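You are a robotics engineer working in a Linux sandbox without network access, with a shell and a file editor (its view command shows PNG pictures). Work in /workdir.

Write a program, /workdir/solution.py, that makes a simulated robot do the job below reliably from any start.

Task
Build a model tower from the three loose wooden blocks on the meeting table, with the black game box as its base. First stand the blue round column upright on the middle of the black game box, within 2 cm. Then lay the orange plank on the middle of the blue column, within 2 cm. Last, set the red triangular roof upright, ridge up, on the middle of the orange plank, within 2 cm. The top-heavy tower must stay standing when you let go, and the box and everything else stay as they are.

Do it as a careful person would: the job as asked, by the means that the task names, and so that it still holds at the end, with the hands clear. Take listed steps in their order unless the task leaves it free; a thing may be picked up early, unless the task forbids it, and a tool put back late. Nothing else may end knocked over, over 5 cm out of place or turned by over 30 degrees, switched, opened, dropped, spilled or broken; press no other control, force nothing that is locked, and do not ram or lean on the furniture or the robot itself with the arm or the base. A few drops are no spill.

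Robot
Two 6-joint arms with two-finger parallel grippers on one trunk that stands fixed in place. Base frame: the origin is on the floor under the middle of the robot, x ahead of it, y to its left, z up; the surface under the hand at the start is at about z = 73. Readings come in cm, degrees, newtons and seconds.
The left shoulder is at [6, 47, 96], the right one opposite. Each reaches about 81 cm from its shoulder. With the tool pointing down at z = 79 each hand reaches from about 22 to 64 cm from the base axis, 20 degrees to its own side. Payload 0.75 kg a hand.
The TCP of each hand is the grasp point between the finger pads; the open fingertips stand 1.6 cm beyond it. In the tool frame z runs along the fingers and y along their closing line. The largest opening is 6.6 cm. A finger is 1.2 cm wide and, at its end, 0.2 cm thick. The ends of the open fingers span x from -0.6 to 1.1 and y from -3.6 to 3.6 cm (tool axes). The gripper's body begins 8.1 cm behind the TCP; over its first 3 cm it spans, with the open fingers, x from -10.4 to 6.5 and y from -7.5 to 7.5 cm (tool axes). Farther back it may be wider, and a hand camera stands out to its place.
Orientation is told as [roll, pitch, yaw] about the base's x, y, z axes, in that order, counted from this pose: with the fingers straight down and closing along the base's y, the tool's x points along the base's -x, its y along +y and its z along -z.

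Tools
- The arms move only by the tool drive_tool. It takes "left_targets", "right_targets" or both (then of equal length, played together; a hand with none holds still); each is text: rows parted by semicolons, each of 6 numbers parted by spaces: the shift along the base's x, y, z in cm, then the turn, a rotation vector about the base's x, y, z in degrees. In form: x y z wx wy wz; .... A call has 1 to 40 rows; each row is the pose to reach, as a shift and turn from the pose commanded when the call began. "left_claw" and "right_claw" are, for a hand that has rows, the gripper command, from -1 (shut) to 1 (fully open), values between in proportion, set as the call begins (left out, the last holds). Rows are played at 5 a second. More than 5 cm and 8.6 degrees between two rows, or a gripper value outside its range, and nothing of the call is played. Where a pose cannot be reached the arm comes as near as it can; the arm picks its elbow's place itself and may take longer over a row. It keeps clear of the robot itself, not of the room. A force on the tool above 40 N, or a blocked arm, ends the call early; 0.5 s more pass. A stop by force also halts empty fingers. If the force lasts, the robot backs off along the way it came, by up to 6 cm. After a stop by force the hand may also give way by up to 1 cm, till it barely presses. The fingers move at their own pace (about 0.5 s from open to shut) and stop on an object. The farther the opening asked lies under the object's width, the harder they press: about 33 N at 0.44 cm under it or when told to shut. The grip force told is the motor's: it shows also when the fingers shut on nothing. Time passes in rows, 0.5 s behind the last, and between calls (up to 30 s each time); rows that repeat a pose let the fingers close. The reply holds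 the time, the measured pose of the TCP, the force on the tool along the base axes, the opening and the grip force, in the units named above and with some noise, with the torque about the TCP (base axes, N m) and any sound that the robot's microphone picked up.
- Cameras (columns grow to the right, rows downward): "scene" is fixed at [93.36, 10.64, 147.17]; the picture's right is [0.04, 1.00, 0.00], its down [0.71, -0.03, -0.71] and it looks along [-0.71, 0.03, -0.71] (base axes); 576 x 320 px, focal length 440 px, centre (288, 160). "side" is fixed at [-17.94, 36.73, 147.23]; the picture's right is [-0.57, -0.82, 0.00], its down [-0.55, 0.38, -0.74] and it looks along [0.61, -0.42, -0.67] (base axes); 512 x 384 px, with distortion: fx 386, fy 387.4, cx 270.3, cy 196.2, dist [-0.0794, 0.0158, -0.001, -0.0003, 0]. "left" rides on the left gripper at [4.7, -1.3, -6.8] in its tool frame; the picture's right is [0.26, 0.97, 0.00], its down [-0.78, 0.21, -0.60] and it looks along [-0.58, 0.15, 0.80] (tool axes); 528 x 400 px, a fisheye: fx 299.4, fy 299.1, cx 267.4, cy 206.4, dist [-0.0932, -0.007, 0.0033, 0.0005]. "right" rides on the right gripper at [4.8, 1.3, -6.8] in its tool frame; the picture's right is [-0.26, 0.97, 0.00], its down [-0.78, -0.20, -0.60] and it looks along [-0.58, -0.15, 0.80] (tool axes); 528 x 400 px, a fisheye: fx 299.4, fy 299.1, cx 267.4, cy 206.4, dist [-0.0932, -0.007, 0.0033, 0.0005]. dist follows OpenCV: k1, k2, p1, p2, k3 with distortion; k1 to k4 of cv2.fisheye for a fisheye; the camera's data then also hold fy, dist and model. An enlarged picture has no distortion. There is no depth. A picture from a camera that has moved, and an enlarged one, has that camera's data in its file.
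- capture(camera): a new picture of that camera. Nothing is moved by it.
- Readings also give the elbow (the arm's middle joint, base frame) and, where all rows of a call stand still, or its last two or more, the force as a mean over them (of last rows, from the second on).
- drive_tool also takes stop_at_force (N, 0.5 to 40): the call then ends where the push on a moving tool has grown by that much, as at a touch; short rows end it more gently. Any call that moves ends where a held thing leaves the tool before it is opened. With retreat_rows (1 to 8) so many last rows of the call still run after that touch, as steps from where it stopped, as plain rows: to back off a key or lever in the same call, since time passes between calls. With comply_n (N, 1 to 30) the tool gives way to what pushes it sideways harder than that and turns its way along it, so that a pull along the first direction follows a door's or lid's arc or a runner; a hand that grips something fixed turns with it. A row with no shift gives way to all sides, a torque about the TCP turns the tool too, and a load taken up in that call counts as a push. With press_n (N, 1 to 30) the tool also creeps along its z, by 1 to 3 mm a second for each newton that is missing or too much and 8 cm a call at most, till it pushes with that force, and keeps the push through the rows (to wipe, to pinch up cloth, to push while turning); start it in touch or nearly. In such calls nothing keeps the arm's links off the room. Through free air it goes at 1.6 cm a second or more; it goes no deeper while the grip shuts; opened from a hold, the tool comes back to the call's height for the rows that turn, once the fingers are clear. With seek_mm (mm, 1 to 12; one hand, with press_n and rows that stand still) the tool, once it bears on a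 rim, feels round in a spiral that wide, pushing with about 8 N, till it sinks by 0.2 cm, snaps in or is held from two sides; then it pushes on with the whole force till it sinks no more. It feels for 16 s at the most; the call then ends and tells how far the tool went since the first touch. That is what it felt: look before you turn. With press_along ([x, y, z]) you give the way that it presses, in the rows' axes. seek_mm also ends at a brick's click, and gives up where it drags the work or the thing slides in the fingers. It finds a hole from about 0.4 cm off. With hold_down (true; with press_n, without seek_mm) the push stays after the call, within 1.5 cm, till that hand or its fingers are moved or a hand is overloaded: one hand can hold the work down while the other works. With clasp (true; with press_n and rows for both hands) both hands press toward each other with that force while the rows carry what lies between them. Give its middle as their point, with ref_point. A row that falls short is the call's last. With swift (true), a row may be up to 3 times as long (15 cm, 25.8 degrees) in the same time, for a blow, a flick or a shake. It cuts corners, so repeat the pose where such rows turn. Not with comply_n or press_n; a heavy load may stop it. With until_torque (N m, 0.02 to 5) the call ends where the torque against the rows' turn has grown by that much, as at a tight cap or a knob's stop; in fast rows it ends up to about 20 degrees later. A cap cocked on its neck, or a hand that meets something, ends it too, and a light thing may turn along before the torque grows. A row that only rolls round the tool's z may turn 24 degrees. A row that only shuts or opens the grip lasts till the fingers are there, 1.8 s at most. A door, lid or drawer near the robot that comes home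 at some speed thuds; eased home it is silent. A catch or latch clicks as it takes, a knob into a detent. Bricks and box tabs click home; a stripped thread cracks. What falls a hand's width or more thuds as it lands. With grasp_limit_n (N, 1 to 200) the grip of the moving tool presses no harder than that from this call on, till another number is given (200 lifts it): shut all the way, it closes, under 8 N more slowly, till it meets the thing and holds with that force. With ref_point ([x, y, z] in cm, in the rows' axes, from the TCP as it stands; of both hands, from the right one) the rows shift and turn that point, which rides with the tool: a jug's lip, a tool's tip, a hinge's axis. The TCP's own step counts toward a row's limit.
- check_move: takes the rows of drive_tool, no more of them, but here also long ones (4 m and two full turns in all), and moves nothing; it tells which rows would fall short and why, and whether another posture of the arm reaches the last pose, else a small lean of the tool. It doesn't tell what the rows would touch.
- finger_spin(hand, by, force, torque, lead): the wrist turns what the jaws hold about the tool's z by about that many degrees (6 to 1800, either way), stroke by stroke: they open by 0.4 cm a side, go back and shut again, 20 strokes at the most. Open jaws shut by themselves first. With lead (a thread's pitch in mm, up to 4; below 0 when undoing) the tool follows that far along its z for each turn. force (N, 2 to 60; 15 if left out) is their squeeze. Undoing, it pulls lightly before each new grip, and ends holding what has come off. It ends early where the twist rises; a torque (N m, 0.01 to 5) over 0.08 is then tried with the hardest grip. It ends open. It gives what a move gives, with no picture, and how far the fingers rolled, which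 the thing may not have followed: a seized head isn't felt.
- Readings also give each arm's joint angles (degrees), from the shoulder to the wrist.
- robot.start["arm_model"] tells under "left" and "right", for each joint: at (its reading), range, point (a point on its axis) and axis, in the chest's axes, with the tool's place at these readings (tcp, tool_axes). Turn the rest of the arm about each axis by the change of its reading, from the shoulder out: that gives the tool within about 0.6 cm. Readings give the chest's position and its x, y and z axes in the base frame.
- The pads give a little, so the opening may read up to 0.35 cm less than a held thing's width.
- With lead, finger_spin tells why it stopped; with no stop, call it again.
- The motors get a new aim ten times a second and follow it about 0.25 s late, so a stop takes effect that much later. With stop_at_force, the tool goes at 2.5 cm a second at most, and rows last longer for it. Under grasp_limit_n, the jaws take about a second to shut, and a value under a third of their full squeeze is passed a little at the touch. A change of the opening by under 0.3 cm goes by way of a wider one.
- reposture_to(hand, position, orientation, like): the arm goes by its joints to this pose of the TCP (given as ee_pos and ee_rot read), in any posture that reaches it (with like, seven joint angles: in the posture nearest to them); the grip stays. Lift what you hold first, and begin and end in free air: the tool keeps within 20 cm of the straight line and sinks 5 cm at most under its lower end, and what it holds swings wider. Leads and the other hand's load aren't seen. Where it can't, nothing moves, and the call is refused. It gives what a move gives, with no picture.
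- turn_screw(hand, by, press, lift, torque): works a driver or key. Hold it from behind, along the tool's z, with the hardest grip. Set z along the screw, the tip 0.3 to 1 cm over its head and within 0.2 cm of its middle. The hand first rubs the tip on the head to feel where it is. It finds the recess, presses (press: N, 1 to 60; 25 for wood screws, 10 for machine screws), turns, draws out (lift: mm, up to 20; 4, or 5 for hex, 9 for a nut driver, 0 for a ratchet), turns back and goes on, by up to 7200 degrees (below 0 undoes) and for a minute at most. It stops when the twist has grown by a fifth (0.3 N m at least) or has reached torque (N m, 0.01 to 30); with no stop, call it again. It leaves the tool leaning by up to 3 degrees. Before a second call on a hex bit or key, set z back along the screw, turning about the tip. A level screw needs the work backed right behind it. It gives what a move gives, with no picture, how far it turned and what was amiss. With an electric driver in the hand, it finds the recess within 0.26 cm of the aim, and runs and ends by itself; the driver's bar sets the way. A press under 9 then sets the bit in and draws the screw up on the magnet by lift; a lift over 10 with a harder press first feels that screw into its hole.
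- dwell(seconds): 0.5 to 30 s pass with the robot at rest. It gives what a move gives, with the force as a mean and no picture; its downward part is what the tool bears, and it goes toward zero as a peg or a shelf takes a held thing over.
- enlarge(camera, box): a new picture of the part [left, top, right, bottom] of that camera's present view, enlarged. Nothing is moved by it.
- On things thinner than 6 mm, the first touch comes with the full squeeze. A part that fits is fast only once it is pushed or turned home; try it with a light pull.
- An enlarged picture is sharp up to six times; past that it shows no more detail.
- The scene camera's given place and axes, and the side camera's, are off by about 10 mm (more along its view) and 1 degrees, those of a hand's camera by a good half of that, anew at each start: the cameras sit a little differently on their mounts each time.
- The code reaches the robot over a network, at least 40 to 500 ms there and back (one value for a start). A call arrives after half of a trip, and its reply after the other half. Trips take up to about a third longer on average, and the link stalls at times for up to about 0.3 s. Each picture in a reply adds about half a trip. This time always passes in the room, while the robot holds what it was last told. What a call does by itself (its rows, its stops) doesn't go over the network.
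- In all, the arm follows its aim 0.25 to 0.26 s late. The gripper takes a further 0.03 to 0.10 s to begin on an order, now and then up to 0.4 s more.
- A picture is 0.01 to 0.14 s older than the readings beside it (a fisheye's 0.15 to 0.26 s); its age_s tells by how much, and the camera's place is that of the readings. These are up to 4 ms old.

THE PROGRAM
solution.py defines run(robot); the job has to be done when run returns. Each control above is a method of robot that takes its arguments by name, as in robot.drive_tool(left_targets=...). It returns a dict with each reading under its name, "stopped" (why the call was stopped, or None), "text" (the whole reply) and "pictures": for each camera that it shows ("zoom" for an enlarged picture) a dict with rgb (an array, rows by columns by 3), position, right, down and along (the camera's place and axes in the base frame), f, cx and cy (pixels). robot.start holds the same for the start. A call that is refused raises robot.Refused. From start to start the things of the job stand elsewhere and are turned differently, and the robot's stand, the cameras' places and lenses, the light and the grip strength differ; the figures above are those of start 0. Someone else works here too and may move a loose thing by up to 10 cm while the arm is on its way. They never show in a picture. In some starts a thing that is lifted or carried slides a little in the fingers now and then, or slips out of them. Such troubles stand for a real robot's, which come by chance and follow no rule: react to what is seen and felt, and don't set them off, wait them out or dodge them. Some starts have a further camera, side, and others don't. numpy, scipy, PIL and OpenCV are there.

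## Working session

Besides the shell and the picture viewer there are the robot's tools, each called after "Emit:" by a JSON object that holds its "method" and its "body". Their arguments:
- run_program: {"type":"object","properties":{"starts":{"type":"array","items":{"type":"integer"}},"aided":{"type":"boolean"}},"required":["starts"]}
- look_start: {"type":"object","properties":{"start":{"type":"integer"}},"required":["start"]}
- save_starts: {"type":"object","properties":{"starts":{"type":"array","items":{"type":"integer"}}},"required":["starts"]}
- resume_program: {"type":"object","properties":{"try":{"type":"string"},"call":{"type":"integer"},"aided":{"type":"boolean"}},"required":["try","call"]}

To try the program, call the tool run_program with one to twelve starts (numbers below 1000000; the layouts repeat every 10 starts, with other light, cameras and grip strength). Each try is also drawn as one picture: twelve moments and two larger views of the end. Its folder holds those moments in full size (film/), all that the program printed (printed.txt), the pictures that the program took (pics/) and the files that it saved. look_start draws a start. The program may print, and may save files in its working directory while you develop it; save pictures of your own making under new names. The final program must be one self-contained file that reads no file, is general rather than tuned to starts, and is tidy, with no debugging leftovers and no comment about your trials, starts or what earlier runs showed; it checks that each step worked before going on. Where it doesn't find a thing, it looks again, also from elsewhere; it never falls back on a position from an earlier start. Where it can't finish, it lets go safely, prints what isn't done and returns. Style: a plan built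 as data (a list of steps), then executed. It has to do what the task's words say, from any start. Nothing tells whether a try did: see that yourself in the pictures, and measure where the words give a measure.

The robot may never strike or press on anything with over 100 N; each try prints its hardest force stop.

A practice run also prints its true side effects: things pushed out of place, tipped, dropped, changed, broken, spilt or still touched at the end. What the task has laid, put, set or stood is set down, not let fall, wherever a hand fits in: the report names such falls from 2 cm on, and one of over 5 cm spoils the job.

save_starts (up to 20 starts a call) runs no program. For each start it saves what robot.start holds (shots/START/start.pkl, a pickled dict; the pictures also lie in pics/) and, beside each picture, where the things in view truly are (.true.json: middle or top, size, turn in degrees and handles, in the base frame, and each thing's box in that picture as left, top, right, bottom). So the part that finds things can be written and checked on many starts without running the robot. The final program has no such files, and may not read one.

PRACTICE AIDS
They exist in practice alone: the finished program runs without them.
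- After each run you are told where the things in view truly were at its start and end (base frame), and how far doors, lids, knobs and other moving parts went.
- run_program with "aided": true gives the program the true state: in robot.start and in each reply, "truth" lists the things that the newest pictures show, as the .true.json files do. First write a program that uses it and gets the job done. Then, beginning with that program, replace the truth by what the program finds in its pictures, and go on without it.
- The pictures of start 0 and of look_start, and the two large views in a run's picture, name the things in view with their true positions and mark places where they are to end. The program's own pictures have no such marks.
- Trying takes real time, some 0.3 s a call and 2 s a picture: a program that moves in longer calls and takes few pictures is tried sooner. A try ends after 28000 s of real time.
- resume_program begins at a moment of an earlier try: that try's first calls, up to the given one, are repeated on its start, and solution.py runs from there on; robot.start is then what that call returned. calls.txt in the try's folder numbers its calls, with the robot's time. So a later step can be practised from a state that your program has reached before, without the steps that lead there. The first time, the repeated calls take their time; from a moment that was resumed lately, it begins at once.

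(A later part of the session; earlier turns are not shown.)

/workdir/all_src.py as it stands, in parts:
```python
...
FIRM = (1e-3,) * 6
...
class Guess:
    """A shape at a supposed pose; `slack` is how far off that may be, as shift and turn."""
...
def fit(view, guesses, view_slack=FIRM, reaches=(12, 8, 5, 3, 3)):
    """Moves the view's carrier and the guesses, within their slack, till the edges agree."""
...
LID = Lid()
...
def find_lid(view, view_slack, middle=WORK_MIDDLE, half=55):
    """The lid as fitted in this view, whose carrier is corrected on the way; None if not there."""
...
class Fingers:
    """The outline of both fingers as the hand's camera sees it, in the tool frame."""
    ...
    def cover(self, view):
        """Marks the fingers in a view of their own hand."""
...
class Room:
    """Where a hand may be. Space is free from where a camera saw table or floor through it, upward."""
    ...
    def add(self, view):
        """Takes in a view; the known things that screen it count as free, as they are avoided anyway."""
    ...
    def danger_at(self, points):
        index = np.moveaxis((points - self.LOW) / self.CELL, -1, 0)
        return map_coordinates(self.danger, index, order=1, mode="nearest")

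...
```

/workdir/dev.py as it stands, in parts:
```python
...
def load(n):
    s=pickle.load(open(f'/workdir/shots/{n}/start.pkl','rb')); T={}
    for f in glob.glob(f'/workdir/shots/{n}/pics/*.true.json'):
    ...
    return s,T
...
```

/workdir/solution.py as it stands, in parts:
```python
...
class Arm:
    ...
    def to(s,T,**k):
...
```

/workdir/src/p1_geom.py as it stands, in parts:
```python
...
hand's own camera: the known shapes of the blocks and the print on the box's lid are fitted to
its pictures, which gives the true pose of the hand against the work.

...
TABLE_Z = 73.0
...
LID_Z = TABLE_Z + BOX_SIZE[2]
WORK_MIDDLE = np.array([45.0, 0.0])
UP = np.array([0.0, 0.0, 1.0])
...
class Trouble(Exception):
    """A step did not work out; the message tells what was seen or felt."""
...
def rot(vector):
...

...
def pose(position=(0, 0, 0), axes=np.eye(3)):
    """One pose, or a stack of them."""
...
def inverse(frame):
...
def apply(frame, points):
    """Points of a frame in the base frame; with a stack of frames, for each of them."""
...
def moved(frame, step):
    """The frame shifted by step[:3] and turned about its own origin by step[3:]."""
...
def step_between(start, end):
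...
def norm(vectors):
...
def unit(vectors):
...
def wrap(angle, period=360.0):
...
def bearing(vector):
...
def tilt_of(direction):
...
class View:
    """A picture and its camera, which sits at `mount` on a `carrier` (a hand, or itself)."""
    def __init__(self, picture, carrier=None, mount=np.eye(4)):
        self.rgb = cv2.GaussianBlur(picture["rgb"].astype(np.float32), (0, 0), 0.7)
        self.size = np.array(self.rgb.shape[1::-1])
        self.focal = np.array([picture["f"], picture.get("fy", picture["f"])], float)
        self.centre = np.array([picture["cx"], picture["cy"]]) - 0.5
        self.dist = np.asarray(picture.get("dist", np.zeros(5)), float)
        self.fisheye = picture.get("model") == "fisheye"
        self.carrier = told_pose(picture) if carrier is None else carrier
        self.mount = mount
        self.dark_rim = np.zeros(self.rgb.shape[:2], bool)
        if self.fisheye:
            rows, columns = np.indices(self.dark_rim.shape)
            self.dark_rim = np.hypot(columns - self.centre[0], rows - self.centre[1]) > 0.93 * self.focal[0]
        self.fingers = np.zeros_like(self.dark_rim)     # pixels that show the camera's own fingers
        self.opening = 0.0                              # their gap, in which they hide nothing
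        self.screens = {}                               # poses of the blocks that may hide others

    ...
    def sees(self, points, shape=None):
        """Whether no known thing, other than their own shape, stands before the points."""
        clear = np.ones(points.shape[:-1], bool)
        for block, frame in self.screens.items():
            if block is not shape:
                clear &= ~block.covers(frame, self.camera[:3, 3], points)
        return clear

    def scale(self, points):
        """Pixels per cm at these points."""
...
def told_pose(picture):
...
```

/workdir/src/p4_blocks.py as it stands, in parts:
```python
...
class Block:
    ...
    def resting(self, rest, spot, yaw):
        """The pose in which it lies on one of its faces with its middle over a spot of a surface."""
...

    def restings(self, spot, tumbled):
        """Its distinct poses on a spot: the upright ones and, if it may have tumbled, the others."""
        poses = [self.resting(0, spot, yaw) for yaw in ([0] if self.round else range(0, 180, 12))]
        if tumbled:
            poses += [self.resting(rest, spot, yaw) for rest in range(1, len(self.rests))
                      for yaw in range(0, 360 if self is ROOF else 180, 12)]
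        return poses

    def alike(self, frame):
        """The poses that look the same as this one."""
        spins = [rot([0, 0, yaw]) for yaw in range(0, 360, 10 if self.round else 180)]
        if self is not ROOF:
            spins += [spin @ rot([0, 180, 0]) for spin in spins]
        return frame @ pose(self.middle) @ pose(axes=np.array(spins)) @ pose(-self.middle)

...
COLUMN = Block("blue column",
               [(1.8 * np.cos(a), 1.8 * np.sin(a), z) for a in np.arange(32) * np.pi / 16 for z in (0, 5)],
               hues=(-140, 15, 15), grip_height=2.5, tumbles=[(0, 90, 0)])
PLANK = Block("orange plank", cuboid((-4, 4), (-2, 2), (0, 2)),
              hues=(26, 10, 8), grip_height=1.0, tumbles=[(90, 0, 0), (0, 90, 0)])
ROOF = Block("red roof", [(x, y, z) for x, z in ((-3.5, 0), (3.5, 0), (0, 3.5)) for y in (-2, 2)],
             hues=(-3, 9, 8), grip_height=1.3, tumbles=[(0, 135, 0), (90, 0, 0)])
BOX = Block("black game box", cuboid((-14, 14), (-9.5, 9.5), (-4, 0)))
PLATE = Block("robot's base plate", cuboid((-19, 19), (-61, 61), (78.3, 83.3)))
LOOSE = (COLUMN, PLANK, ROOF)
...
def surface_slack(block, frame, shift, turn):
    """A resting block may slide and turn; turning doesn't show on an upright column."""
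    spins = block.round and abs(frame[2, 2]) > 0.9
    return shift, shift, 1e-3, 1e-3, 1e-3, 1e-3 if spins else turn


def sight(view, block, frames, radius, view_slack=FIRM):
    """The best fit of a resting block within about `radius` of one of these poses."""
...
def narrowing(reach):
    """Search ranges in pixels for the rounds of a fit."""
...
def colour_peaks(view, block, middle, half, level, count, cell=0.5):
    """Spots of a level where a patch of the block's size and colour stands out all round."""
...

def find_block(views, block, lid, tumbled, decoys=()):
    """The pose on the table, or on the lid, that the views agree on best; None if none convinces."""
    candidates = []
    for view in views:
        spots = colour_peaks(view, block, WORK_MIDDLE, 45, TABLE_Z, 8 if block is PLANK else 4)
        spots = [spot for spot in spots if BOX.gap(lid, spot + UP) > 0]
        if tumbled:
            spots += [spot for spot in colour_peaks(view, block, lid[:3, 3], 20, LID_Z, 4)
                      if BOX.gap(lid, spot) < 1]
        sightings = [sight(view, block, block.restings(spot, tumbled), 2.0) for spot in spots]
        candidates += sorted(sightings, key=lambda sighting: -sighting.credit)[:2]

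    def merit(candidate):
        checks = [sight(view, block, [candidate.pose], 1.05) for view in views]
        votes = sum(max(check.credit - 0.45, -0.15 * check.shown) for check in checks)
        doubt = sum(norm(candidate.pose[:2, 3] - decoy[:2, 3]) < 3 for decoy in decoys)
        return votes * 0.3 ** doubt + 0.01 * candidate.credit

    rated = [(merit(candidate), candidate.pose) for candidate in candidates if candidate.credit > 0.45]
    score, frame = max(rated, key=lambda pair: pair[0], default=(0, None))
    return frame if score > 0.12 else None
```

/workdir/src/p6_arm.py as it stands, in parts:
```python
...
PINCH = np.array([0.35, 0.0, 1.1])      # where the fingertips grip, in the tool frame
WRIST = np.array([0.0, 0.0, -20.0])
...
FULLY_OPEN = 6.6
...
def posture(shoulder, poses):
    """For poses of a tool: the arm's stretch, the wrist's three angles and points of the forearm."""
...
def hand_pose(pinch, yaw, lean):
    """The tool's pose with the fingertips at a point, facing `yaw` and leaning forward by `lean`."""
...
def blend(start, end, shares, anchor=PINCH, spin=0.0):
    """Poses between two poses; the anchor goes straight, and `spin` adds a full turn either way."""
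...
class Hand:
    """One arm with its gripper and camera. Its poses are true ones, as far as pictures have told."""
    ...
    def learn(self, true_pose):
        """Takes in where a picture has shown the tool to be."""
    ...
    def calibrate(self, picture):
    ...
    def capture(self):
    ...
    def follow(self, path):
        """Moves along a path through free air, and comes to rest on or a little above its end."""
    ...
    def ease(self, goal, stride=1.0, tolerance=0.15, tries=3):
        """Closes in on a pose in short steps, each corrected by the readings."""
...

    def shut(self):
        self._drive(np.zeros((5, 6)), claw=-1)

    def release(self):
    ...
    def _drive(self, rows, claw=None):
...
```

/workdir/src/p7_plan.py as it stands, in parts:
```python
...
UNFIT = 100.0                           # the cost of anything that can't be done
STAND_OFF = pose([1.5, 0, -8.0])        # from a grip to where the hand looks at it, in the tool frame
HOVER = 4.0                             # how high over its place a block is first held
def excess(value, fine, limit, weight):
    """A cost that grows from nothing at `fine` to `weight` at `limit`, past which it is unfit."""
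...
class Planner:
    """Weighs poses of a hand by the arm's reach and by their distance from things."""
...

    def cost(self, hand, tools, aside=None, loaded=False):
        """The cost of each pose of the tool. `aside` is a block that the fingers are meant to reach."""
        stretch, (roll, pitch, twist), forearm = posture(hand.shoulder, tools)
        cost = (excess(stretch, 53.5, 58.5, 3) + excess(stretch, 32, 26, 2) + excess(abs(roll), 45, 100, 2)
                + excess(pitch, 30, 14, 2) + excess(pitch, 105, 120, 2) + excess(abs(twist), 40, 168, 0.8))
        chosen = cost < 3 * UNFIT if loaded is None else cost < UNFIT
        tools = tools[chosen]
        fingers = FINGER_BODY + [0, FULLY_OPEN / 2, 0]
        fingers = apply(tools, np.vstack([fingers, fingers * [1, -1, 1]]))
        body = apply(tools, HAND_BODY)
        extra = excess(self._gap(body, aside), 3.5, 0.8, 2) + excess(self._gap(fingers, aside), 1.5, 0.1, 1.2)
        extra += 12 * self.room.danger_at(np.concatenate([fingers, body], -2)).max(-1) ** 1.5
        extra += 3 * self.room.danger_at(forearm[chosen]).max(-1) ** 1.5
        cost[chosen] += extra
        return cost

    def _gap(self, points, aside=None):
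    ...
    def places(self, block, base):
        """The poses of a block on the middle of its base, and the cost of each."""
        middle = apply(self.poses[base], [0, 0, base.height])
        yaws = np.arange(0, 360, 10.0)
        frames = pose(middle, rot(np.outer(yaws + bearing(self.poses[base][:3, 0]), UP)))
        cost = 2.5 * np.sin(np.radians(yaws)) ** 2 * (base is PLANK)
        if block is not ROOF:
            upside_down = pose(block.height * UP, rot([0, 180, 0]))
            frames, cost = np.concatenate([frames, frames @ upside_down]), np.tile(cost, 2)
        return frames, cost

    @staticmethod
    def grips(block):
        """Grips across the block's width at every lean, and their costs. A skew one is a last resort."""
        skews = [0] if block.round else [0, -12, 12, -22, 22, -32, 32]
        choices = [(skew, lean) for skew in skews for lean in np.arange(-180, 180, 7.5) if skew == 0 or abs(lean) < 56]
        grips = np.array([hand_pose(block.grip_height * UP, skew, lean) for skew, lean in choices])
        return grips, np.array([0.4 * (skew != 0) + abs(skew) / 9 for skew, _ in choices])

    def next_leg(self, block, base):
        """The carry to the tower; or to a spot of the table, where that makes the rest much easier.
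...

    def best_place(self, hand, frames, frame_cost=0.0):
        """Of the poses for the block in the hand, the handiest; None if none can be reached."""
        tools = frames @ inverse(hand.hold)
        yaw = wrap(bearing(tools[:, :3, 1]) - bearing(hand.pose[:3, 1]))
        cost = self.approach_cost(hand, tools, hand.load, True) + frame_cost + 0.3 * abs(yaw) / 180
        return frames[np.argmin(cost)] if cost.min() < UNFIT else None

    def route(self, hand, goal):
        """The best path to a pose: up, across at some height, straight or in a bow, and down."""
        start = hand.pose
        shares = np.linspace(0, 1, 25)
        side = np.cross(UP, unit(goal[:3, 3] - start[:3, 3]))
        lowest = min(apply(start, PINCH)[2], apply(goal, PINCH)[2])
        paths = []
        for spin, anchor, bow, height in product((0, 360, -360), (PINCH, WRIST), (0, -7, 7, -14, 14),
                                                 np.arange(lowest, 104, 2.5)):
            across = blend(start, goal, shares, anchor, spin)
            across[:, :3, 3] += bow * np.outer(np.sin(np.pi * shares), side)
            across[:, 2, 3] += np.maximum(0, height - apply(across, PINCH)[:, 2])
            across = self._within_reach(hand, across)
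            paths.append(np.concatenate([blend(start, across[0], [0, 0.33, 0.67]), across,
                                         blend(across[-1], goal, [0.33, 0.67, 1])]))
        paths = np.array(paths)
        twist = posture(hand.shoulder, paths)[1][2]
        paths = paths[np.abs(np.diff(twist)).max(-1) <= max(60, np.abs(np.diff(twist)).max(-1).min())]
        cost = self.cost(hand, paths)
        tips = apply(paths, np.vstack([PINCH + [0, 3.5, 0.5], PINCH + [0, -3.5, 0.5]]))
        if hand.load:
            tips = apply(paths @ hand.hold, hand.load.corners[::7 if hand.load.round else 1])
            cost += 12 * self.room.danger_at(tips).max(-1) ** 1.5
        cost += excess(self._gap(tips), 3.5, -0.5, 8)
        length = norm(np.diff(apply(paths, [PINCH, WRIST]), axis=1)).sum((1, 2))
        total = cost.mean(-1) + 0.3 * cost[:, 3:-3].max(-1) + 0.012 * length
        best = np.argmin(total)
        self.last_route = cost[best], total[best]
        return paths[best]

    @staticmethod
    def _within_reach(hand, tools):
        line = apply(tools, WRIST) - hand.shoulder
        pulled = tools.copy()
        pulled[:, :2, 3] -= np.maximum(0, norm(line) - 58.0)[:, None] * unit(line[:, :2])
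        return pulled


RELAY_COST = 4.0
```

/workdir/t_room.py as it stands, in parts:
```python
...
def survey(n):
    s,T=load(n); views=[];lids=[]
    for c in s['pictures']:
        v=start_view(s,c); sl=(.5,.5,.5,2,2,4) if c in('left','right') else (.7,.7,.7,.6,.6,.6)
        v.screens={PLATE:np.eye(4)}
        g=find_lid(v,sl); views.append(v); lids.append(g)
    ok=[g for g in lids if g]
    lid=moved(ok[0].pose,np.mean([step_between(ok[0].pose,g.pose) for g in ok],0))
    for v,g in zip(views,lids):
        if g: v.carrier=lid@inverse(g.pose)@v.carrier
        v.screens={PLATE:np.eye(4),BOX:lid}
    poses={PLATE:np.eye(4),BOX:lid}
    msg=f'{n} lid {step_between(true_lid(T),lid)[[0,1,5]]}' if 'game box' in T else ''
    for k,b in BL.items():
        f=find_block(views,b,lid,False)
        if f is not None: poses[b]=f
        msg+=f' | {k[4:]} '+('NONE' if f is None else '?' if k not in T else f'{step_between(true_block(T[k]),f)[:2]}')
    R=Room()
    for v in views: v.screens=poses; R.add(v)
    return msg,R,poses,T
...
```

```bash
cd /workdir && python - <<'E'
def sub(path,a,b):
    s=open(path).read(); assert a in s,(path,a); open(path,'w').write(s.replace(a,b))
p='src/p7_plan.py'
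sub(p,'''

RELAY_COST = 4.0
''','')
sub(p,'STAND_OFF = ','RELAY_COST = 4.0                        # of putting a block down on the way and gripping it anew\nSTAND_OFF = ')
sub(p,'aside=None, loaded=False','aside=None')
sub(p,'cost < 3 * UNFIT if loaded is None else cost < UNFIT','cost < UNFIT')
sub(p,'2.5 * np.sin(np.radians(yaws))','1.0 * np.sin(np.radians(yaws))')
s=open(p).read()
a=s.index('    def route('); b=s.index('    @staticmethod\n    def _within_reach')
s=s[:a]+'''    def route(self, hand, goal):
        """The best path to a pose: up or back, across at some height, straight or in a bow, and down."""
        start, shares = hand.pose, np.linspace(0, 1, 25)
        side = np.cross(UP, unit(goal[:3, 3] - start[:3, 3]))
        heights = np.arange(min(apply(start, PINCH)[2], apply(goal, PINCH)[2]), 104, 2.5)
        paths = []
        for back, spin, anchor in product((0, 6), (0, 360, -360), (PINCH, WRIST)):
            direct = blend(start @ pose(-back * UP), goal, shares, anchor, spin)
            if abs(np.diff(posture(hand.shoulder, direct)[1][2])).max() > 180:
                continue
            for bow, height in product((0, -7, 7, -14, 14), heights if len(heights) else [0]):
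                across = direct.copy()
                across[:, :3, 3] += bow * np.outer(np.sin(np.pi * shares), side)
                across[:, 2, 3] += np.maximum(0, height - apply(across, PINCH)[:, 2])
                across = self._within_reach(hand, across)
                paths.append(np.concatenate([blend(start, direct[0], [0, 0.5]), blend(direct[0], across[0], [0, 0.33, 0.67]),
                                             across, blend(across[-1], goal, [0.33, 0.67, 1])]))
        if not paths:
            raise Trouble(f"the {hand.side} wrist can't turn that far")
        paths = np.array(paths)
        cost = self.cost(hand, paths)
        front = apply(paths, [PINCH + [0, 3.5, 0.5], PINCH + [0, -3.5, 0.5]])
        if hand.load:
            front = apply(paths @ hand.hold, hand.load.cores[::len(hand.load.cores) // 30])
            cost += 12 * self.room.danger_at(front).max(-1) ** 1.5
        cost += excess(self._gap(front), 3.5, -0.5, 8)
        travelled = np.cumsum(norm(np.diff(apply(paths, [PINCH, WRIST]), axis=1)).mean(-1), -1)
        steps = np.diff(travelled, prepend=0)
        amid = (travelled > 3) & (travelled < travelled[:, -1:] - 3)
        total = 0.04 * np.sum((cost[:, 1:] + 0.6) * steps, -1) + 0.3 * np.max(cost[:, 1:] * amid, -1)
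        best = np.argmin(total)
        self.last_route = cost[best, 1:] * amid[best], total[best]
        if np.max(cost[best, 1:] * amid[best]) >= UNFIT:
            raise Trouble(f"there is no free path for the {hand.side} hand")
        return paths[best]

'''+s[b:]
s=s.replace('''    def best_place(self''','''    def aside(self, block):
        """Poses for a block that is only to be put down somewhere on the table."""
        spots = self.room.spots(self.poses)[::3]
        return np.array([block.resting(rest, spot, yaw) for spot in spots
                         for rest in range(len(block.rests)) for yaw in range(0, 360, 30)]).reshape(-1, 4, 4)

    def best_place(self''')
s=s.replace("return frames[np.argmin(cost)] if cost.min() < UNFIT else None","return frames[np.argmin(cost)] if np.any(cost < UNFIT) else None")
open(p,'w').write(s)

p='src/p4_blocks.py'
s=open(p).read()
a=s.index('def find_block(')
s=s[:a]+'''def find_block(views, block, lid, believed, decoys):
    """The block's pose that the views agree on best, or None if none convinces.

    It is sought where it is believed to be, and anywhere on the table or on the lid. `decoys` are
    poses in which a close look has failed to find it.
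    """
    candidates = []
    for view in views:
        spots = [spot for spot in colour_peaks(view, block, WORK_MIDDLE, 45, TABLE_Z, 8 if block is PLANK else 4)
                 if BOX.gap(lid, spot + UP) > 0]
        spots += [spot for spot in colour_peaks(view, block, lid[:3, 3], 20, LID_Z, 3) if BOX.gap(lid, spot) < 1]
        sightings = [sight(view, block, block.restings(spot), 2.0) for spot in spots]
        sightings.sort(key=lambda sighting: -sighting.credit)
        candidates += [(sighting.pose, 0.01 * sighting.credit) for sighting in sightings[:2] if sighting.credit > 0.45]
    if believed is not None:
        candidates.append((believed, 0.2))

    def merit(frame):
        checks = [sight(view, block, [frame], 1.05) for view in views]
        votes = sum(max(check.credit - 0.45, -0.15 * check.shown) for check in checks)
        return votes * 0.3 ** sum(norm(frame[:3, 3] - decoy[:3, 3]) < 3 for decoy in decoys)

    rated = [(merit(frame) + bonus, frame) for frame, bonus in candidates]
    score, frame = max(rated, key=lambda pair: pair[0], default=(0, None))
    return frame if score > 0.12 else None


'''
a=s.index('    def restings('); b=s.index('    def alike(')
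s=s[:a]+'''    def restings(self, spot):
        """Its distinct poses on a spot, upright and tumbled."""
        return [self.resting(rest, spot, yaw) for rest in range(len(self.rests))
                for yaw in range(0, 1 if self.round and not rest else 360 if self is ROOF and rest else 180, 12)]

'''+s[b:]
open(p,'w').write(s)
E
cat > src/p8_job.py <<'E'
# ---------------------------------------------------------------- looking

HAND_SLACK = (0.6, 0.6, 0.6, 2.0, 2.0, 3.0)
CAMERA_SLACK = (0.7, 0.7, 0.7, 0.6, 0.6, 0.6)
HOLD_SLACK = (0.8, 0.3, 0.8, 4.0, 15.0, 10.0)


class Scene:
    """What is known of the things on the table, and the ways to look at them."""

    def __init__(self, robot, hands):
        self.robot, self.hands = robot, hands
        self.poses = {PLATE: np.eye(4)}     # of all that is known and in no hand
        self.room = Room()
        self.cameras = {name: told_pose(picture) for name, picture in robot.start["pictures"].items()
                        if name not in ("left", "right")}
        self.decoys = {block: [] for block in LOOSE}

    def survey(self, pictures=None):
        """Looks for the box and the blocks with all cameras."""
        views = {}
        for name, camera in self.cameras.items():
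            views[name] = View((pictures or self.robot.capture(camera=name)["pictures"])[name], camera)
        for hand in self.hands:
            picture = pictures[hand.side] if pictures else hand.capture()
            if len(hand.mounts) < 3 and hand.opening > FULLY_OPEN - 0.2:
                hand.calibrate(picture)
            views[hand.side] = hand.view(picture)
        slacks = {name: CAMERA_SLACK if name in self.cameras else HAND_SLACK for name in views}
        if BOX in self.poses:
            for name, view in views.items():
                self._align(view, slacks[name])
        elif not self._find_box(views, slacks):
            return
        self.cameras = {name: views[name].carrier for name in self.cameras}
        for hand in self.hands:
            hand.learn(views[hand.side].carrier)
        for view in views.values():
            view.screens = self.poses
        for block in reversed(LOOSE):
            if not any(hand.load is block for hand in self.hands) and not self._bears_load(block):
                believed = self.poses.pop(block, None)
                frame = find_block(list(views.values()), block, self.poses[BOX], believed, self.decoys[block])
                if frame is not None:
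                    self.poses[block] = frame
        for view in views.values():
            self.room.add(view)

    def look(self, hand):
        """A picture of a hand's camera, and whether the lid in it has told where the hand is."""
        picture = hand.capture()
        view = hand.view(picture)
        if hand.load:
            self._find_load(hand, picture)
            view.held = hand.load, hand.hold
        aligned = self._align(view, HAND_SLACK)
        hand.learn(view.carrier)
        return view, aligned

    def inspect(self, hand, block, view_slack=None):
        """Takes a close look at a block, and says whether it lies about where it was believed to."""
        view, aligned = self.look(hand)
        slack = view_slack or (FIRM if aligned else HAND_SLACK)
        frames = [self.poses[block]]
        for radius, turns in ((0.7, ()), (2.8, (-24, -12, 12, 24))):
            frames += [moved(frames[0], [0, 0, 0, 0, 0, turn]) for turn in turns if not block.stands_round(frames[0])]
            sighting = sight(view, block, frames, radius, slack)
            if sighting.credit > 0.7:
                break
        self.last_sighting = sighting
        if sighting.credit < 0.45:
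            return False
        self.poses[block] = sighting.pose
        hand.learn(sighting.carrier)
        return True

    def offset(self, block, base):
        """How far a block stands from the middle of a base; infinite unless it is upright on it."""
        if block not in self.poses or base not in self.poses:
            return np.inf
        foot, top = self.poses[block][:3, 3], apply(self.poses[base], base.height * UP)
        upright = tilt_of(self.poses[block][:3, 2]) < 10 and abs(foot[2] - top[2]) < 0.5
        return norm(foot[:2] - top[:2]) if upright else np.inf

    def _bears_load(self, block):
        return any(self.offset(other, block) < 3 and (other is not block) for other in LOOSE)

    def _find_box(self, views, slacks):
        """Finds the lid, and aligns the views that show it with the mean of what they tell."""
        for view in views.values():
            view.screens = self.poses
        found = [(view, guess.pose) for name, view in views.items() if (guess := find_lid(view, slacks[name]))]
        if not found:
            return False
        first = found[0][1]
        self.poses[BOX] = moved(first, np.mean([step_between(first, lid) for _, lid in found], 0))
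        for view, lid in found:
            view.carrier = self.poses[BOX] @ inverse(lid) @ view.carrier
        return True

    def _align(self, view, slack):
        """Corrects a view's place by the lid's print, or the box's place if that has been moved."""
        view.screens, told, lid = self.poses, view.carrier, self.poses[BOX]
        if len(LID.edges(view, lid, 3).points) < 30:
            return False
        guess = self.last_lid = Guess(LID, lid)
        fit(view, [guess], slack, narrowing(1.5 * view.scale(lid[:3, 3]))[:-1] + (5, 3, 3))
        if guess.found >= 25 and guess.support >= 0.6:
            return True
        view.carrier = told
        guess = find_lid(view, slack, lid[:3, 3], 32)
        if guess is None:
            return False
        step = step_between(lid, guess.pose)
        if norm(step[:3]) < 2.5 and norm(step[3:]) < 7:
            view.carrier = lid @ inverse(guess.pose) @ view.carrier
        else:
            print("The box has been moved.")
            for block, frame in self.poses.items():
                if block is not PLATE and frame[2, 3] > LID_Z - 0.5:
                    self.poses[block] = guess.pose @ inverse(lid) @ frame
        return True

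    def _find_load(self, hand, picture):
        """Fits the held block, which may have slid or swung between the fingers."""
        block, view = hand.load, View(picture, np.eye(4), hand.mount)
        Fingers(hand.opening).cover(view)
        slips = sorted(product((0, -0.9, 0.9), (0, -0.9, 0.9), (0, -20, 20)), key=np.count_nonzero)
        fits = []
        for ahead, out, swing in slips:
            start = pose(PINCH + [ahead, 0, out], rot([0, swing, 0])) @ pose(-PINCH) @ hand.hold
            fits.append(Guess(Centred(block), start @ pose(block.middle), HOLD_SLACK))
            fit(view, fits[-1:], reaches=(30, 20, 14, 10, 6, 4, 3))
            if fits[-1].support > 0.75:
                break
        best = self.last_load = max(fits, key=lambda guess: guess.support)
        if best.support < 0.4:
            raise Trouble(f"the {block.name} can't be made out between the fingers")
        hand.hold = best.pose @ pose(-block.middle)


class Centred:
    """A block with its frame in its middle."""

    def __init__(self, block):
        self.block = block

    def edges(self, view, frame, reach):
        return self.block.edges(view, frame @ pose(-self.block.middle), reach)


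# ---------------------------------------------------------------- the job

@dataclass(frozen=True)
class Step:
    text: str
    block: Block
    base: Block


PLAN = [Step("stand the blue column on the middle of the black game box", COLUMN, BOX),
        Step("lay the orange plank on the middle of the blue column", PLANK, COLUMN),
        Step("set the red roof, ridge up, on the middle of the orange plank", ROOF, PLANK)]
ROUNDS = 24
# where a hand looks from when a thing isn't found: fingertips, facing and lean, as for the left hand
LOOKOUTS = [((33, 20, 99), -25, 0), ((33, 14, 97), -70, -25), ((36, 26, 99), 15, -15), ((42, 14, 97), -20, 20)]


class Builder:
    """Carries out the steps of a plan."""

    def __init__(self, robot):
        self.hands = [Hand(robot, "left"), Hand(robot, "right")]
        self.scene = Scene(robot, self.hands)
        self.poses = self.scene.poses
        self.planner = Planner(self.hands, self.poses, self.scene.room)
        self.scene.survey(robot.start["pictures"])

    def open_steps(self, plan):
        """The steps from the first on whose block does not stand well on its base."""
        for index, step in enumerate(plan):
            loaded = index + 1 < len(plan) and self.scene.offset(plan[index + 1].block, step.block) < 3
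            if self.scene.offset(step.block, step.base) > (2.0 if loaded else 1.3):
                return plan[index:]
        return []

    def advance(self, step):
        """Does one carry toward a step: of its block, or of another that is in the way."""
        hand = next((hand for hand in self.hands if hand.load), None)
        spot = None
        if hand is None:
            self.seek(step.block)
            stray = self._stray(step)
            leg = self.planner.next_leg(stray, None) if stray else self.planner.next_leg(step.block, step.base)
            self.take(leg)
            hand, spot = leg.hand, leg.spot
        if spot is not None:
            self.put(hand, None, hand.load.alike(spot))
        elif hand.load is not step.block or not self.put(hand, step.base, *self.planner.places(step.block, step.base)):
            self.put_aside(hand)

    def seek(self, block):
        """Makes sure that the box and a block are known, looking from ever more places."""
        for hand, lookout in [(None, None)] + [(hand, lookout) for lookout in LOOKOUTS for hand in self.hands]:
            if BOX in self.poses and block in self.poses:
                return
            if hand is None:
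                self.withdraw()
            else:
                (x, y, z), yaw, lean = lookout
                goal = hand_pose([x, y * hand.sign, z], yaw * hand.sign, lean)
                if BOX in self.poses and self.planner.cost(hand, goal[None])[0] > 2:
                    continue
                self.travel(hand, goal)
            self.scene.survey()
        if BOX not in self.poses or block not in self.poses:
            raise Trouble(f"the {block.name if BOX in self.poses else BOX.name} is nowhere to be seen")

    def take(self, leg):
        hand, block = leg.hand, leg.block
        planned = self.poses[block]
        self.travel(hand, planned @ leg.grip @ STAND_OFF)
        for back in (3.0, 0.0, 0.0, 0.0):
            if not self.scene.inspect(hand, block, HAND_SLACK):
                self.scene.decoys[block].append(self.poses.pop(block))
                hand.follow(np.array([hand.pose, moved(planned @ leg.grip @ STAND_OFF, 3 * UP)]))
                raise Trouble(f"the {block.name} is not where it was seen")
            change = step_between(planned, self.poses[block])
            if norm(change[:3]) > 2.5 or norm(change[3:]) > 15:
                raise Trouble(f"the {block.name} lies elsewhere than planned for")
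            goal = self.poses[block] @ leg.grip @ pose(-back * UP)
            if not back and norm(apply(goal, PINCH) - apply(hand.pose, PINCH)) < 0.35:
                break
            hand.ease(goal)
        hand.shut()
        if not block.width - 0.7 < hand.opening < 6.2:
            self.poses.pop(block)
            hand.release()
            hand.follow(np.array([hand.pose, hand.pose @ STAND_OFF]))
            raise Trouble(f"the fingers did not close on the {block.name}")
        hand.load, hand.hold = block, inverse(hand.pose) @ self.poses.pop(block)
        self.scene.look(hand)

    def put(self, hand, base, frames, frame_cost=0.0):
        """Sets the held block down in one of these poses; says whether any could be reached."""
        block = hand.load
        for _ in range(3):
            frame = self.planner.best_place(hand, frames, frame_cost)
            if frame is None:
                return False
            lid = self.poses[BOX]
            self.travel(hand, moved(frame @ inverse(hand.hold), HOVER * UP))
            if self._lower(hand, frame, base is not None):
                break
            if base is not None:
                frames = self.poses[BOX] @ inverse(lid) @ frames
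        else:
            raise Trouble(f"the {block.name} could not be brought over its place")
        landed = hand.pose @ hand.hold
        self.poses[block] = block.resting(0, [*apply(landed, block.middle)[:2], apply(frame, block.corners)[:, 2].min()],
                                          bearing(landed[:3, 0]))
        hand.release()
        hand.follow(np.array([hand.pose, hand.pose @ STAND_OFF]))
        if not self.scene.inspect(hand, block):
            self.withdraw()
            self.scene.survey()
        return True

    def put_aside(self, hand):
        frames = self.planner.aside(hand.load)
        far = norm(frames[:, :3, 3] - hand.pose[:3, 3])
        if not self.put(hand, None, frames, 0.05 * far + 5.0 * (frames[:, 2, 2] < 0.9)):
            raise Trouble(f"there is no place to put the {hand.load.name} down")

    def _lower(self, hand, frame, on_tower):
        """Steers the held block onto a pose till it touches; False if it has to come anew."""
        block, lid, anchored = hand.load, self.poses[BOX], not on_tower
        for _ in range(6):
            anchored |= self.scene.look(hand)[1]
            goal, now = frame @ inverse(hand.hold), hand.pose @ hand.hold
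            miss = norm((apply(frame, block.middle) - apply(now, block.middle))[:2])
            gap = apply(now, block.corners)[:, 2].min() - apply(frame, block.corners)[:, 2].min()
            tilt = tilt_of(now[:3, :3] @ frame[2, :3])
            self.last_lower = miss, gap, tilt
            if not anchored or self.poses[BOX] is not lid or miss > 3 or tilt > 12 or (gap < 0.25 and miss > 0.6):
                return False
            if gap < 0.8 and (miss < 0.35 and tilt < 3 or gap < 0.25):
                break
            hand.ease(moved(goal, (1.5 if gap > 2.2 or miss > 1 else 0.5) * UP))
        else:
            if gap > 0.8 or miss > 0.8:
                return False
        hand.touch_down(gap)
        return True

    def _stray(self, step):
        """Another block that lies in the way of the tower."""
        built = [earlier.block for earlier in PLAN[:PLAN.index(step) + 1]]
        return next((block for block in LOOSE if block not in built and block in self.poses
                     and norm(self.poses[block][:2, 3] - self.poses[BOX][:2, 3]) < 8), None)

    def travel(self, hand, goal):
        for other in self.hands:
            if other is not hand:
                self.park(other)
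        hand.follow(self.planner.route(hand, goal))

    def park(self, hand):
        if not hand.parked:
            stands = np.array([hand_pose([25, y * hand.sign, 101], -55 * hand.sign, 0) for y in (38, 34, 30)])
            hand.follow(self.planner.route(hand, stands[np.argmin(self.planner.cost(hand, stands) + [0, 0.5, 1])]))
            hand.parked = True

    def withdraw(self):
        for hand in self.hands:
            self.park(hand)

    def recover(self):
        """After trouble: a hand that has lost its block opens."""
        for hand in self.hands:
            if hand.load and hand.opening < 1.5:
                hand.release()


def run(robot):
    builder = Builder(robot)
    for _ in range(ROUNDS):
        try:
            if not builder.open_steps(PLAN):
                builder.withdraw()
                builder.scene.survey()
            steps = builder.open_steps(PLAN)
            if not steps:
                break
            builder.advance(steps[0])
        except Trouble as trouble:
            print(f"Trouble: {trouble}.")
            builder.recover()
    for step in builder.open_steps(PLAN):
        print(f"Not done: {step.text}.")
E
python - <<'E'
def sub(path,a,b):
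    s=open(path).read(); assert a in s,(path,a); open(path,'w').write(s.replace(a,b))
sub('/workdir/src/p6_arm.py','    def shut(self):','''    def touch_down(self, gap):
        """Sinks by about the gap, and on in small steps till the held block is felt to rest."""
        self._drive([-max(gap - 0.1, 0) * np.eye(6)[2]])
        for _ in range(5):
            height = self.reading[2, 3]
            self._drive([-0.2 * np.eye(6)[2]])
            if height - self.reading[2, 3] < 0.1:
                return

    def shut(self):''')
sub('/workdir/src/p1_geom.py','''        self.screens = {}  ''','''        self.held = None                                # a block in the carrier, with its pose there
        self.screens = {}  ''')
sub('/workdir/src/p1_geom.py','''        for block, frame in self.screens.items():
''','''        held = {self.held[0]: self.carrier @ self.held[1]} if self.held else {}
        for block, frame in {**self.screens, **held}.items():
''')
sub('/workdir/src/p4_blocks.py','''    spins = block.round and abs(frame[2, 2]) > 0.9
    return shift, shift, 1e-3, 1e-3, 1e-3, 1e-3 if spins else turn''','''    return shift, shift, 1e-3, 1e-3, 1e-3, 1e-3 if block.stands_round(frame) else turn''')
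sub('/workdir/src/p4_blocks.py','''    def alike(''','''    def stands_round(self, frame):
        return self.round and abs(frame[2, 2]) > 0.9

    def alike(''')
E
cat > src/rec.py <<'E'


# ================================================================ development recorder
import pickle, time, traceback
np.set_printoptions(precision=2, suppress=True, linewidth=200)
LOG = []; TRUTH = {}; CLOCK = [0]
NAMES = {'toy column': COLUMN, 'toy plank': PLANK, 'toy roof': ROOF, 'game box': BOX}
class Rec:
    def __init__(s, r): s._r = r; s.start = r.start; s.Refused = r.Refused
    def __getattr__(s, k):
        f = getattr(s._r, k)
        def g(**a):
            rep = f(**a); LOG.append(('call', k, a, rep)); CLOCK[0] += 1
            if 'truth' in rep and k == 'capture':
                TRUTH.clear(); TRUTH.update({NAMES[t['name']]: t for t in rep['truth'] if t['name'] in NAMES and (t['name'] != 'game box' or t['size'][0] == 28)})
            if k == 'drive_tool' and ('sound' in rep or 'heard' in rep['text']): say('   sound', rep.get('sound'), [l for l in rep['text'].split('\n') if 'heard' in l])
            return rep
        return g
def say(*a): print('%3d' % CLOCK[0], *a, flush=True)
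def _desc(h, t):
    st, an, _ = posture(h.shoulder, t); yaw = bearing(t[:3, 1]) - 90; lean = np.degrees(np.arcsin(t[:3, 2] @ rot([0, 0, yaw])[:, 0]))
    return f'{apply(t, PINCH).round(1)} yaw {wrap(yaw):.0f} lean {lean:.0f} d {st:.1f} q {np.round(an)}'
def _cmp(sc, block, frame):
    if block not in TRUTH: return ''
    t = TRUTH[block]; c = apply(frame, (block.low + block.high) / 2)
    if BOX in TRUTH:
        b = TRUTH[BOX]; c = apply(pose([*b['centre'][:2], 77], rot([0, 0, b['yaw']])) @ inverse(sc.poses[BOX]), c)
    return f"err{'' if BOX in TRUTH else '(abs)'} {c - t['centre']} tilt {tilt_of(frame[:3, 2]):.1f}/{t['tilt']}"
def wrapm(cls, name, after):
    f = getattr(cls, name)
    def g(self, *a, **k):
        r = f(self, *a, **k); after(self, r, *a, **k); return r
    setattr(cls, name, g)
_look = Scene.look
def look(sc, hand):
    sc.last_lid = sc.last_load = None
    st = dict(side=hand.side, roll=hand.roll, offset=hand.offset, mount=hand.mount, load=hand.load and hand.load.name, hold=hand.hold, poses={b.name: p for b, p in sc.poses.items()})
    try: r = _look(sc, hand)
    finally:
        st.update(reading=hand.reading, opening=hand.opening, after=hand.pose, hold2=hand.hold); LOG.append(('look', st))
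    L = sc.last_lid
    say(f'   look {hand.side[0]} aligned {r[1]}', f'{L.found}/{L.sought}' if L else '-', f'roll {hand.roll:.1f} off {hand.offset.round(1)}',
        f'load {sc.last_load.support:.2f} w {hand.opening:.2f} mid {apply(hand.hold, hand.load.middle)} ' + _cmp(sc, hand.load, hand.pose @ hand.hold) if hand.load else '')
    return r
Scene.look = look
wrapm(Scene, 'inspect', lambda sc, r, hand, block, *a: (LOG.append(('inspect', block.name, sc.last_sighting.pose, sc.last_sighting.carrier, sc.last_sighting.credit)), say(f'     inspect {block.name} {r} credit {sc.last_sighting.credit:.2f} shown {sc.last_sighting.shown:.2f} pinch {apply(inverse(sc.last_sighting.pose) @ hand.pose, PINCH)}', _cmp(sc, block, sc.last_sighting.pose))))
wrapm(Scene, 'survey', lambda sc, r, *a: say('survey', {b.name[-6:]: (p[:3, 3].round(1).tolist(), round(bearing(p[:3, 0])), round(tilt_of(p[:3, 2]))) for b, p in sc.poses.items() if b is not PLATE}))
wrapm(Planner, 'next_leg', lambda pl, leg, *a: say(f'LEG {leg.block.name} {leg.hand.side} cost {leg.cost:.1f} skew {0 if leg.block.round else wrap(bearing(leg.grip[:3, 1]) - 90, 180):.0f}', _desc(leg.hand, pl.poses[leg.block] @ leg.grip), '' if leg.spot is None else f'RELAY {leg.spot[:2, 3]}'))
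wrapm(Planner, 'best_place', lambda pl, f, hand, *a: say('  place', None if f is None else _desc(hand, f @ inverse(hand.hold))))
wrapm(Planner, 'route', lambda pl, p, hand, goal: (LOG.append(('route', hand.side, p)), say(f'  route {hand.side[0]} worst {pl.last_route[0].max():.1f} top {apply(p, PINCH)[:, 2].max():.0f}')))
wrapm(Hand, 'ease', lambda h, r, goal, *a, **k: say('     eased, miss', step_between(h.pose, goal).round(2)))
wrapm(Hand, 'shut', lambda h, r: say('   shut', h.opening))
wrapm(Builder, '_lower', lambda b, r, hand, frame, *a: say('   lowered', r, 'miss,gap,tilt', np.array(b.last_lower), 'end', apply(hand.pose @ hand.hold, hand.load.middle) - apply(frame, hand.load.middle)))
wrapm(Builder, 'put', lambda b, r, *a: say('  put', r, [round(float(b.scene.offset(s.block, s.base)), 2) for s in PLAN]))
_run = run
def run(robot):
    LOG.append(('start', robot.start))
    try: _run(Rec(robot))
    except Exception: traceback.print_exc(file=__import__('sys').stdout)
    finally:
        say('cpu', round(time.process_time()))
        pickle.dump(LOG, open('log.pkl', 'wb'))
E
cat > mk.sh <<'E'
#!/bin/bash
cd /workdir; if [ "$1" = final ]; then cat src/p[0-9]*.py > solution.py; else cat src/p[0-9]*.py src/rec.py > solution.py; fi; python -c "import solution" && wc -l solution.py
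E
chmod +x mk.sh; ./mk.sh; export OMP_NUM_THREADS=1 OPENBLAS_NUM_THREADS=1; sed -i 's/find_block(views,b,lid,False)/find_block(views,b,lid,None,[])/' t_room.py; (python t_plan.py 1 6 7 8 > o2.txt 2>&1 &) ; python - <<'E'
from dev import *
import time
class FakeRobot:
    def __init__(s,st): s.start=st
for n in (0,8,9):
    s,T=load(n); t=time.time(); b=Builder(FakeRobot(s)); print(n,time.time()-t,{k.name:(v[:3,3],round(tilt_of(v[:3,2]))) for k,v in b.poses.items()},[(h.roll,h.offset) for h in b.hands])
E
cat o2.txt
```

```text
1510 solution.py
0 21.864882707595825 {"robot's base plate": (array([0., 0., 0.]), 0), 'black game box': (array([44.3 ,  0.82, 77.  ]), 0), 'red roof': (array([ 25.71, -12.49,  73.  ]), 0), 'orange plank': (array([50.08, 17.84, 73.  ]), 0), 'blue column': (array([42.92, 24.19, 73.  ]), 0)} [(np.float64(0.0), array([0., 0., 0., 0., 0., 0.])), (np.float64(-0.6641193119073349), array([ 0.15, -0.49, -0.11, -2.86, -1.77,  0.05]))]
8 19.393678665161133 {"robot's base plate": (array([0., 0., 0.]), 0), 'black game box': (array([ 45.13, -15.36,  77.  ]), 0), 'red roof': (array([ 22.33, -21.44,  73.  ]), 0), 'orange plank': (array([ 67.48, -14.86,  73.  ]), 0), 'blue column': (array([45.15,  5.66, 73.  ]), 0)} [(np.float64(1.0688023886243532), array([ 1.34,  1.41, -0.19,  2.6 ,  0.26, -0.02])), (np.float64(-0.48801258321180063), array([-0.43, -0.79,  0.1 , -0.18,  0.97, -0.  ]))]
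9 17.858617782592773 {"robot's base plate": (array([0., 0., 0.]), 0), 'black game box': (array([41.72, -8.97, 77.  ]), 0), 'red roof': (array([ 30.66, -31.13,  73.  ]), 0), 'orange plank': (array([47.55, 14.66, 73.  ]), 0), 'blue column': (array([39.27, 25.36, 73.  ]), 0)} [(np.float64(-0.8855124330637695), array([-0.43,  0.15,  0.17, -1.43,  0.08,  0.01])), (np.float64(3.4051143512404227), array([-0.35, -0.02,  0.06, -0.04,  1.46, -0.01]))]
start 1
  column r cost 1.2 skew 0 take: yaw 30 lean 37 d 55.2 q [-35.  34.  55.] | put: yaw 15 lean 38 d 51.4 q [-39.  32.  62.]   | routes 0.0 0.0 z 83 t 0.1 0.9
   plank l cost 4.2 skew 0 take: yaw 44 lean 38 d 53.6 q [  43.   64. -111.] | put: yaw -45 lean 38 d 57.5 q [ 4. 38. -6.]   | routes 10.9 0.6 z 87 t 0.2 0.9
  d roof r cost 3.9 skew 0 take: yaw 45 lean -22 d 46.7 q [ 5. 70.  9.] | put: yaw -165 lean -23 d 55.6 q [ -14.   57. -143.]  rel 60 | routes 0.0 0.5 z 89 t 0.1 0.9
start 6
  column l cost 1.6 skew 0 take: yaw 40 lean 38 d 47.6 q [  48.   54. -115.] | put: yaw -45 lean 38 d 55.9 q [ 4. 30. -6.]   | routes 12.2 0.2 z 84 t 0.1 0.8
   plank l cost 7.3 skew -32 take: yaw 11 lean 38 d 55.4 q [ 42.  41. -74.] | put: yaw -47 lean 38 d 56.1 q [ 1. 34. -1.]   | routes 0.1 0.1 z 87 t 1.6 2.3
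  d roof r cost 1.9 skew 0 take: yaw 46 lean -30 d 47.9 q [ 2. 78.  3.] | put: yaw -165 lean -30 d 54.1 q [ -22.   48. -134.]  rel 30 | routes 0.0 0.5 z 89 t 0.1 0.8
start 7
  column l cost 0.6 skew 0 take: yaw -80 lean -30 d 51.6 q [24. 76. 42.] | put: yaw 175 lean -30 d 53.4 q [ 30.  45. 118.]   | routes 2.2 0.2 z 84 t 0.1 0.8
   plank l cost 1.4 skew 0 take: yaw 44 lean 23 d 35.3 q [  42.   33. -112.] | put: yaw -35 lean 23 d 54.3 q [  4.  49. -11.]   | routes 0.2 0.4 z 87 t 0.2 0.9
  d roof l cost 5.2 skew -12 take: yaw -148 lean 30 d 50.5 q [-37.  57. 108.] | put: yaw -47 lean 30 d 52.0 q [-5. 38.  8.]  rel 0 | routes 0.2 1.0 z 89 t 3.6 4.3
start 8
  column r cost 1.8 skew 0 take: yaw 70 lean 30 d 55.6 q [ 16.  37. -30.] | put: yaw 73 lean 30 d 42.2 q [ 41.  30. -75.]   | routes 0.0 0.9 z 86 t 0.1 0.8
   plank r cost 6.2 skew 12 take: yaw 10 lean 37 d 57.7 q [-23.  34.  36.] | put: yaw 5 lean 37 d 40.8 q [-55.  31.  89.]   | routes 0.1 0.6 z 87 t 4.0 4.8
  d roof r cost 1.6 skew 0 take: yaw -177 lean 22 d 35.5 q [  20.   51. -151.] | put: yaw -7 lean 22 d 46.2 q [-24.  50.  67.]  rel 0 | routes 0.6 2.9 z 89 t 0.3 1.1
```

Emit:
{"method": "run_program", "body": {"starts": [0], "aided": true}}

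```text
start 0: the program ran to its end; ended at 459 s after 352 calls; force stops 0; side effects: block is still touched; picture: runs/005_start0/film.png
truly, at the start (base frame, cm): toy column middle [42.4, 24.5, 75.5], turned 152.0 degrees; game box middle [44.4, 1.1, 75.0], turned 140.0 degrees; toy plank middle [49.8, 18.2, 74.0], turned -135.0 degrees; toy roof middle [26.0, -12.6, 74.7], turned -135.0 degrees; torn carton front flap middle [54.8, 61.5, 96.6], turned to 100.0 degrees (shut 0.0, open 130.0); bag of wetsuits middle [72.7, 52.0, 91.3], turned -118.0 degrees; torn carton middle [72.7, 52.0, 83.0], turned -118.0 degrees
truly, at the end (base frame, cm): toy column middle [44.5, 1.1, 79.5], turned 148.0 degrees; game box middle [44.4, 1.1, 75.0], turned 140.0 degrees; toy plank middle [41.0, 0.4, 88.4], turned -50.0 degrees; toy roof middle [26.0, -12.6, 74.7], turned -135.0 degrees
truly, parts that move: torn carton front flap turns from 0 (shut) to 130 (open) degrees: 100 at the start, 100 to 100 on the way, 100 at the end
/55 roll 12.8 off [-0.3 -2.3 -0.5  4.2  1.5 -4.9] load 0.84 w 3.89 mid [0.66 0.08 1.68] err [ 2.65  1.09 -0.5 ] tilt 2.3/4
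334    lowered False miss,gap,tilt [0.92 4.63 2.3 ] end [-0.64  0.66  4.8 ]
Trouble: the orange plank could not be brought over its place.
334   place [41.6 -1.6 83.7] yaw -64 lean 22 d 53.5 q [-7. 49. 15.]
334   route l worst 0.0 top 88
337    look l aligned False 1/55 roll 12.8 off [-0.3 -2.3 -0.5  4.2  1.5 -4.9] load 0.83 w 3.89 mid [0.66 0.08 1.68] err [ 2.66  1.09 -0.49] tilt 2.3/4
337    lowered False miss,gap,tilt [0.92 4.63 2.31] end [-0.63  0.66  4.81]
337   place [41.6 -1.6 83.7] yaw -64 lean 22 d 53.5 q [-8. 49. 15.]
337   route l worst 0.0 top 88
340    look l aligned False 1/57 roll 12.8 off [-0.3 -2.3 -0.5  4.2  1.5 -4.9] load 0.84 w 3.89 mid [0.66 0.08 1.68] err [ 2.64  1.13 -0.47] tilt 2.2/4
340    lowered False miss,gap,tilt [0.9  4.68 2.21] end [-0.66  0.61  4.83]
340   place [41.6 -1.6 83.7] yaw -63 lean 22 d 53.5 q [-7. 49. 15.]
340   route l worst 0.0 top 88
343    look l aligned False 1/56 roll 12.8 off [-0.3 -2.3 -0.5  4.2  1.5 -4.9] load 0.84 w 3.89 mid [0.66 0.08 1.68] err [ 2.64  1.15 -0.48] tilt 2.3/4
343    lowered False miss,gap,tilt [0.88 4.65 2.32] end [-0.53  0.7   4.82]
Trouble: the orange plank could not be brought over its place.
343   place [41.6 -1.6 83.7] yaw -64 lean 22 d 53.5 q [-7. 49. 15.]
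343   route l worst 0.0 top 88
346    look l aligned False 4/57 roll 12.8 off [-0.3 -2.3 -0.5  4.2  1.5 -4.9] load 0.82 w 3.89 mid [0.66 0.07 1.68] err [ 2.61  1.1  -0.47] tilt 2.4/4
346    lowered False miss,gap,tilt [1.   4.66 2.39] end [-0.79  0.6   4.83]
346   place [41.6 -1.6 83.7] yaw -63 lean 22 d 53.5 q [-7. 49. 15.]
346   route l worst 0.0 top 88
349    look l aligned False 1/58 roll 12.8 off [-0.3 -2.3 -0.5  4.2  1.5 -4.9] load 0.84 w 3.89 mid [0.66 0.08 1.68] err [ 2.64  1.11 -0.55] tilt 2.0/4
349    lowered False miss,gap,tilt [0.8  4.7  2.04] end [-0.57  0.57  4.85]
349   place [41.6 -1.6 83.7] yaw -64 lean 22 d 53.5 q [-7. 49. 15.]
349   route l worst 0.0 top 89
352    look l aligned False 1/58 roll 12.8 off [-0.3 -2.3 -0.5  4.2  1.5 -4.9] load 0.89 w 3.89 mid [0.66 0.08 1.68] err [ 2.62  1.11 -0.56] tilt 2.0/4
352    lowered False miss,gap,tilt [0.82 4.69 2.04] end [-0.58  0.58  4.84]
Trouble: the orange plank could not be brought over its place.
Not done: lay the orange plank on the middle of the blue column.
Not done: set the red roof, ridge up, on the middle of the orange plank.
352 cpu 165
```

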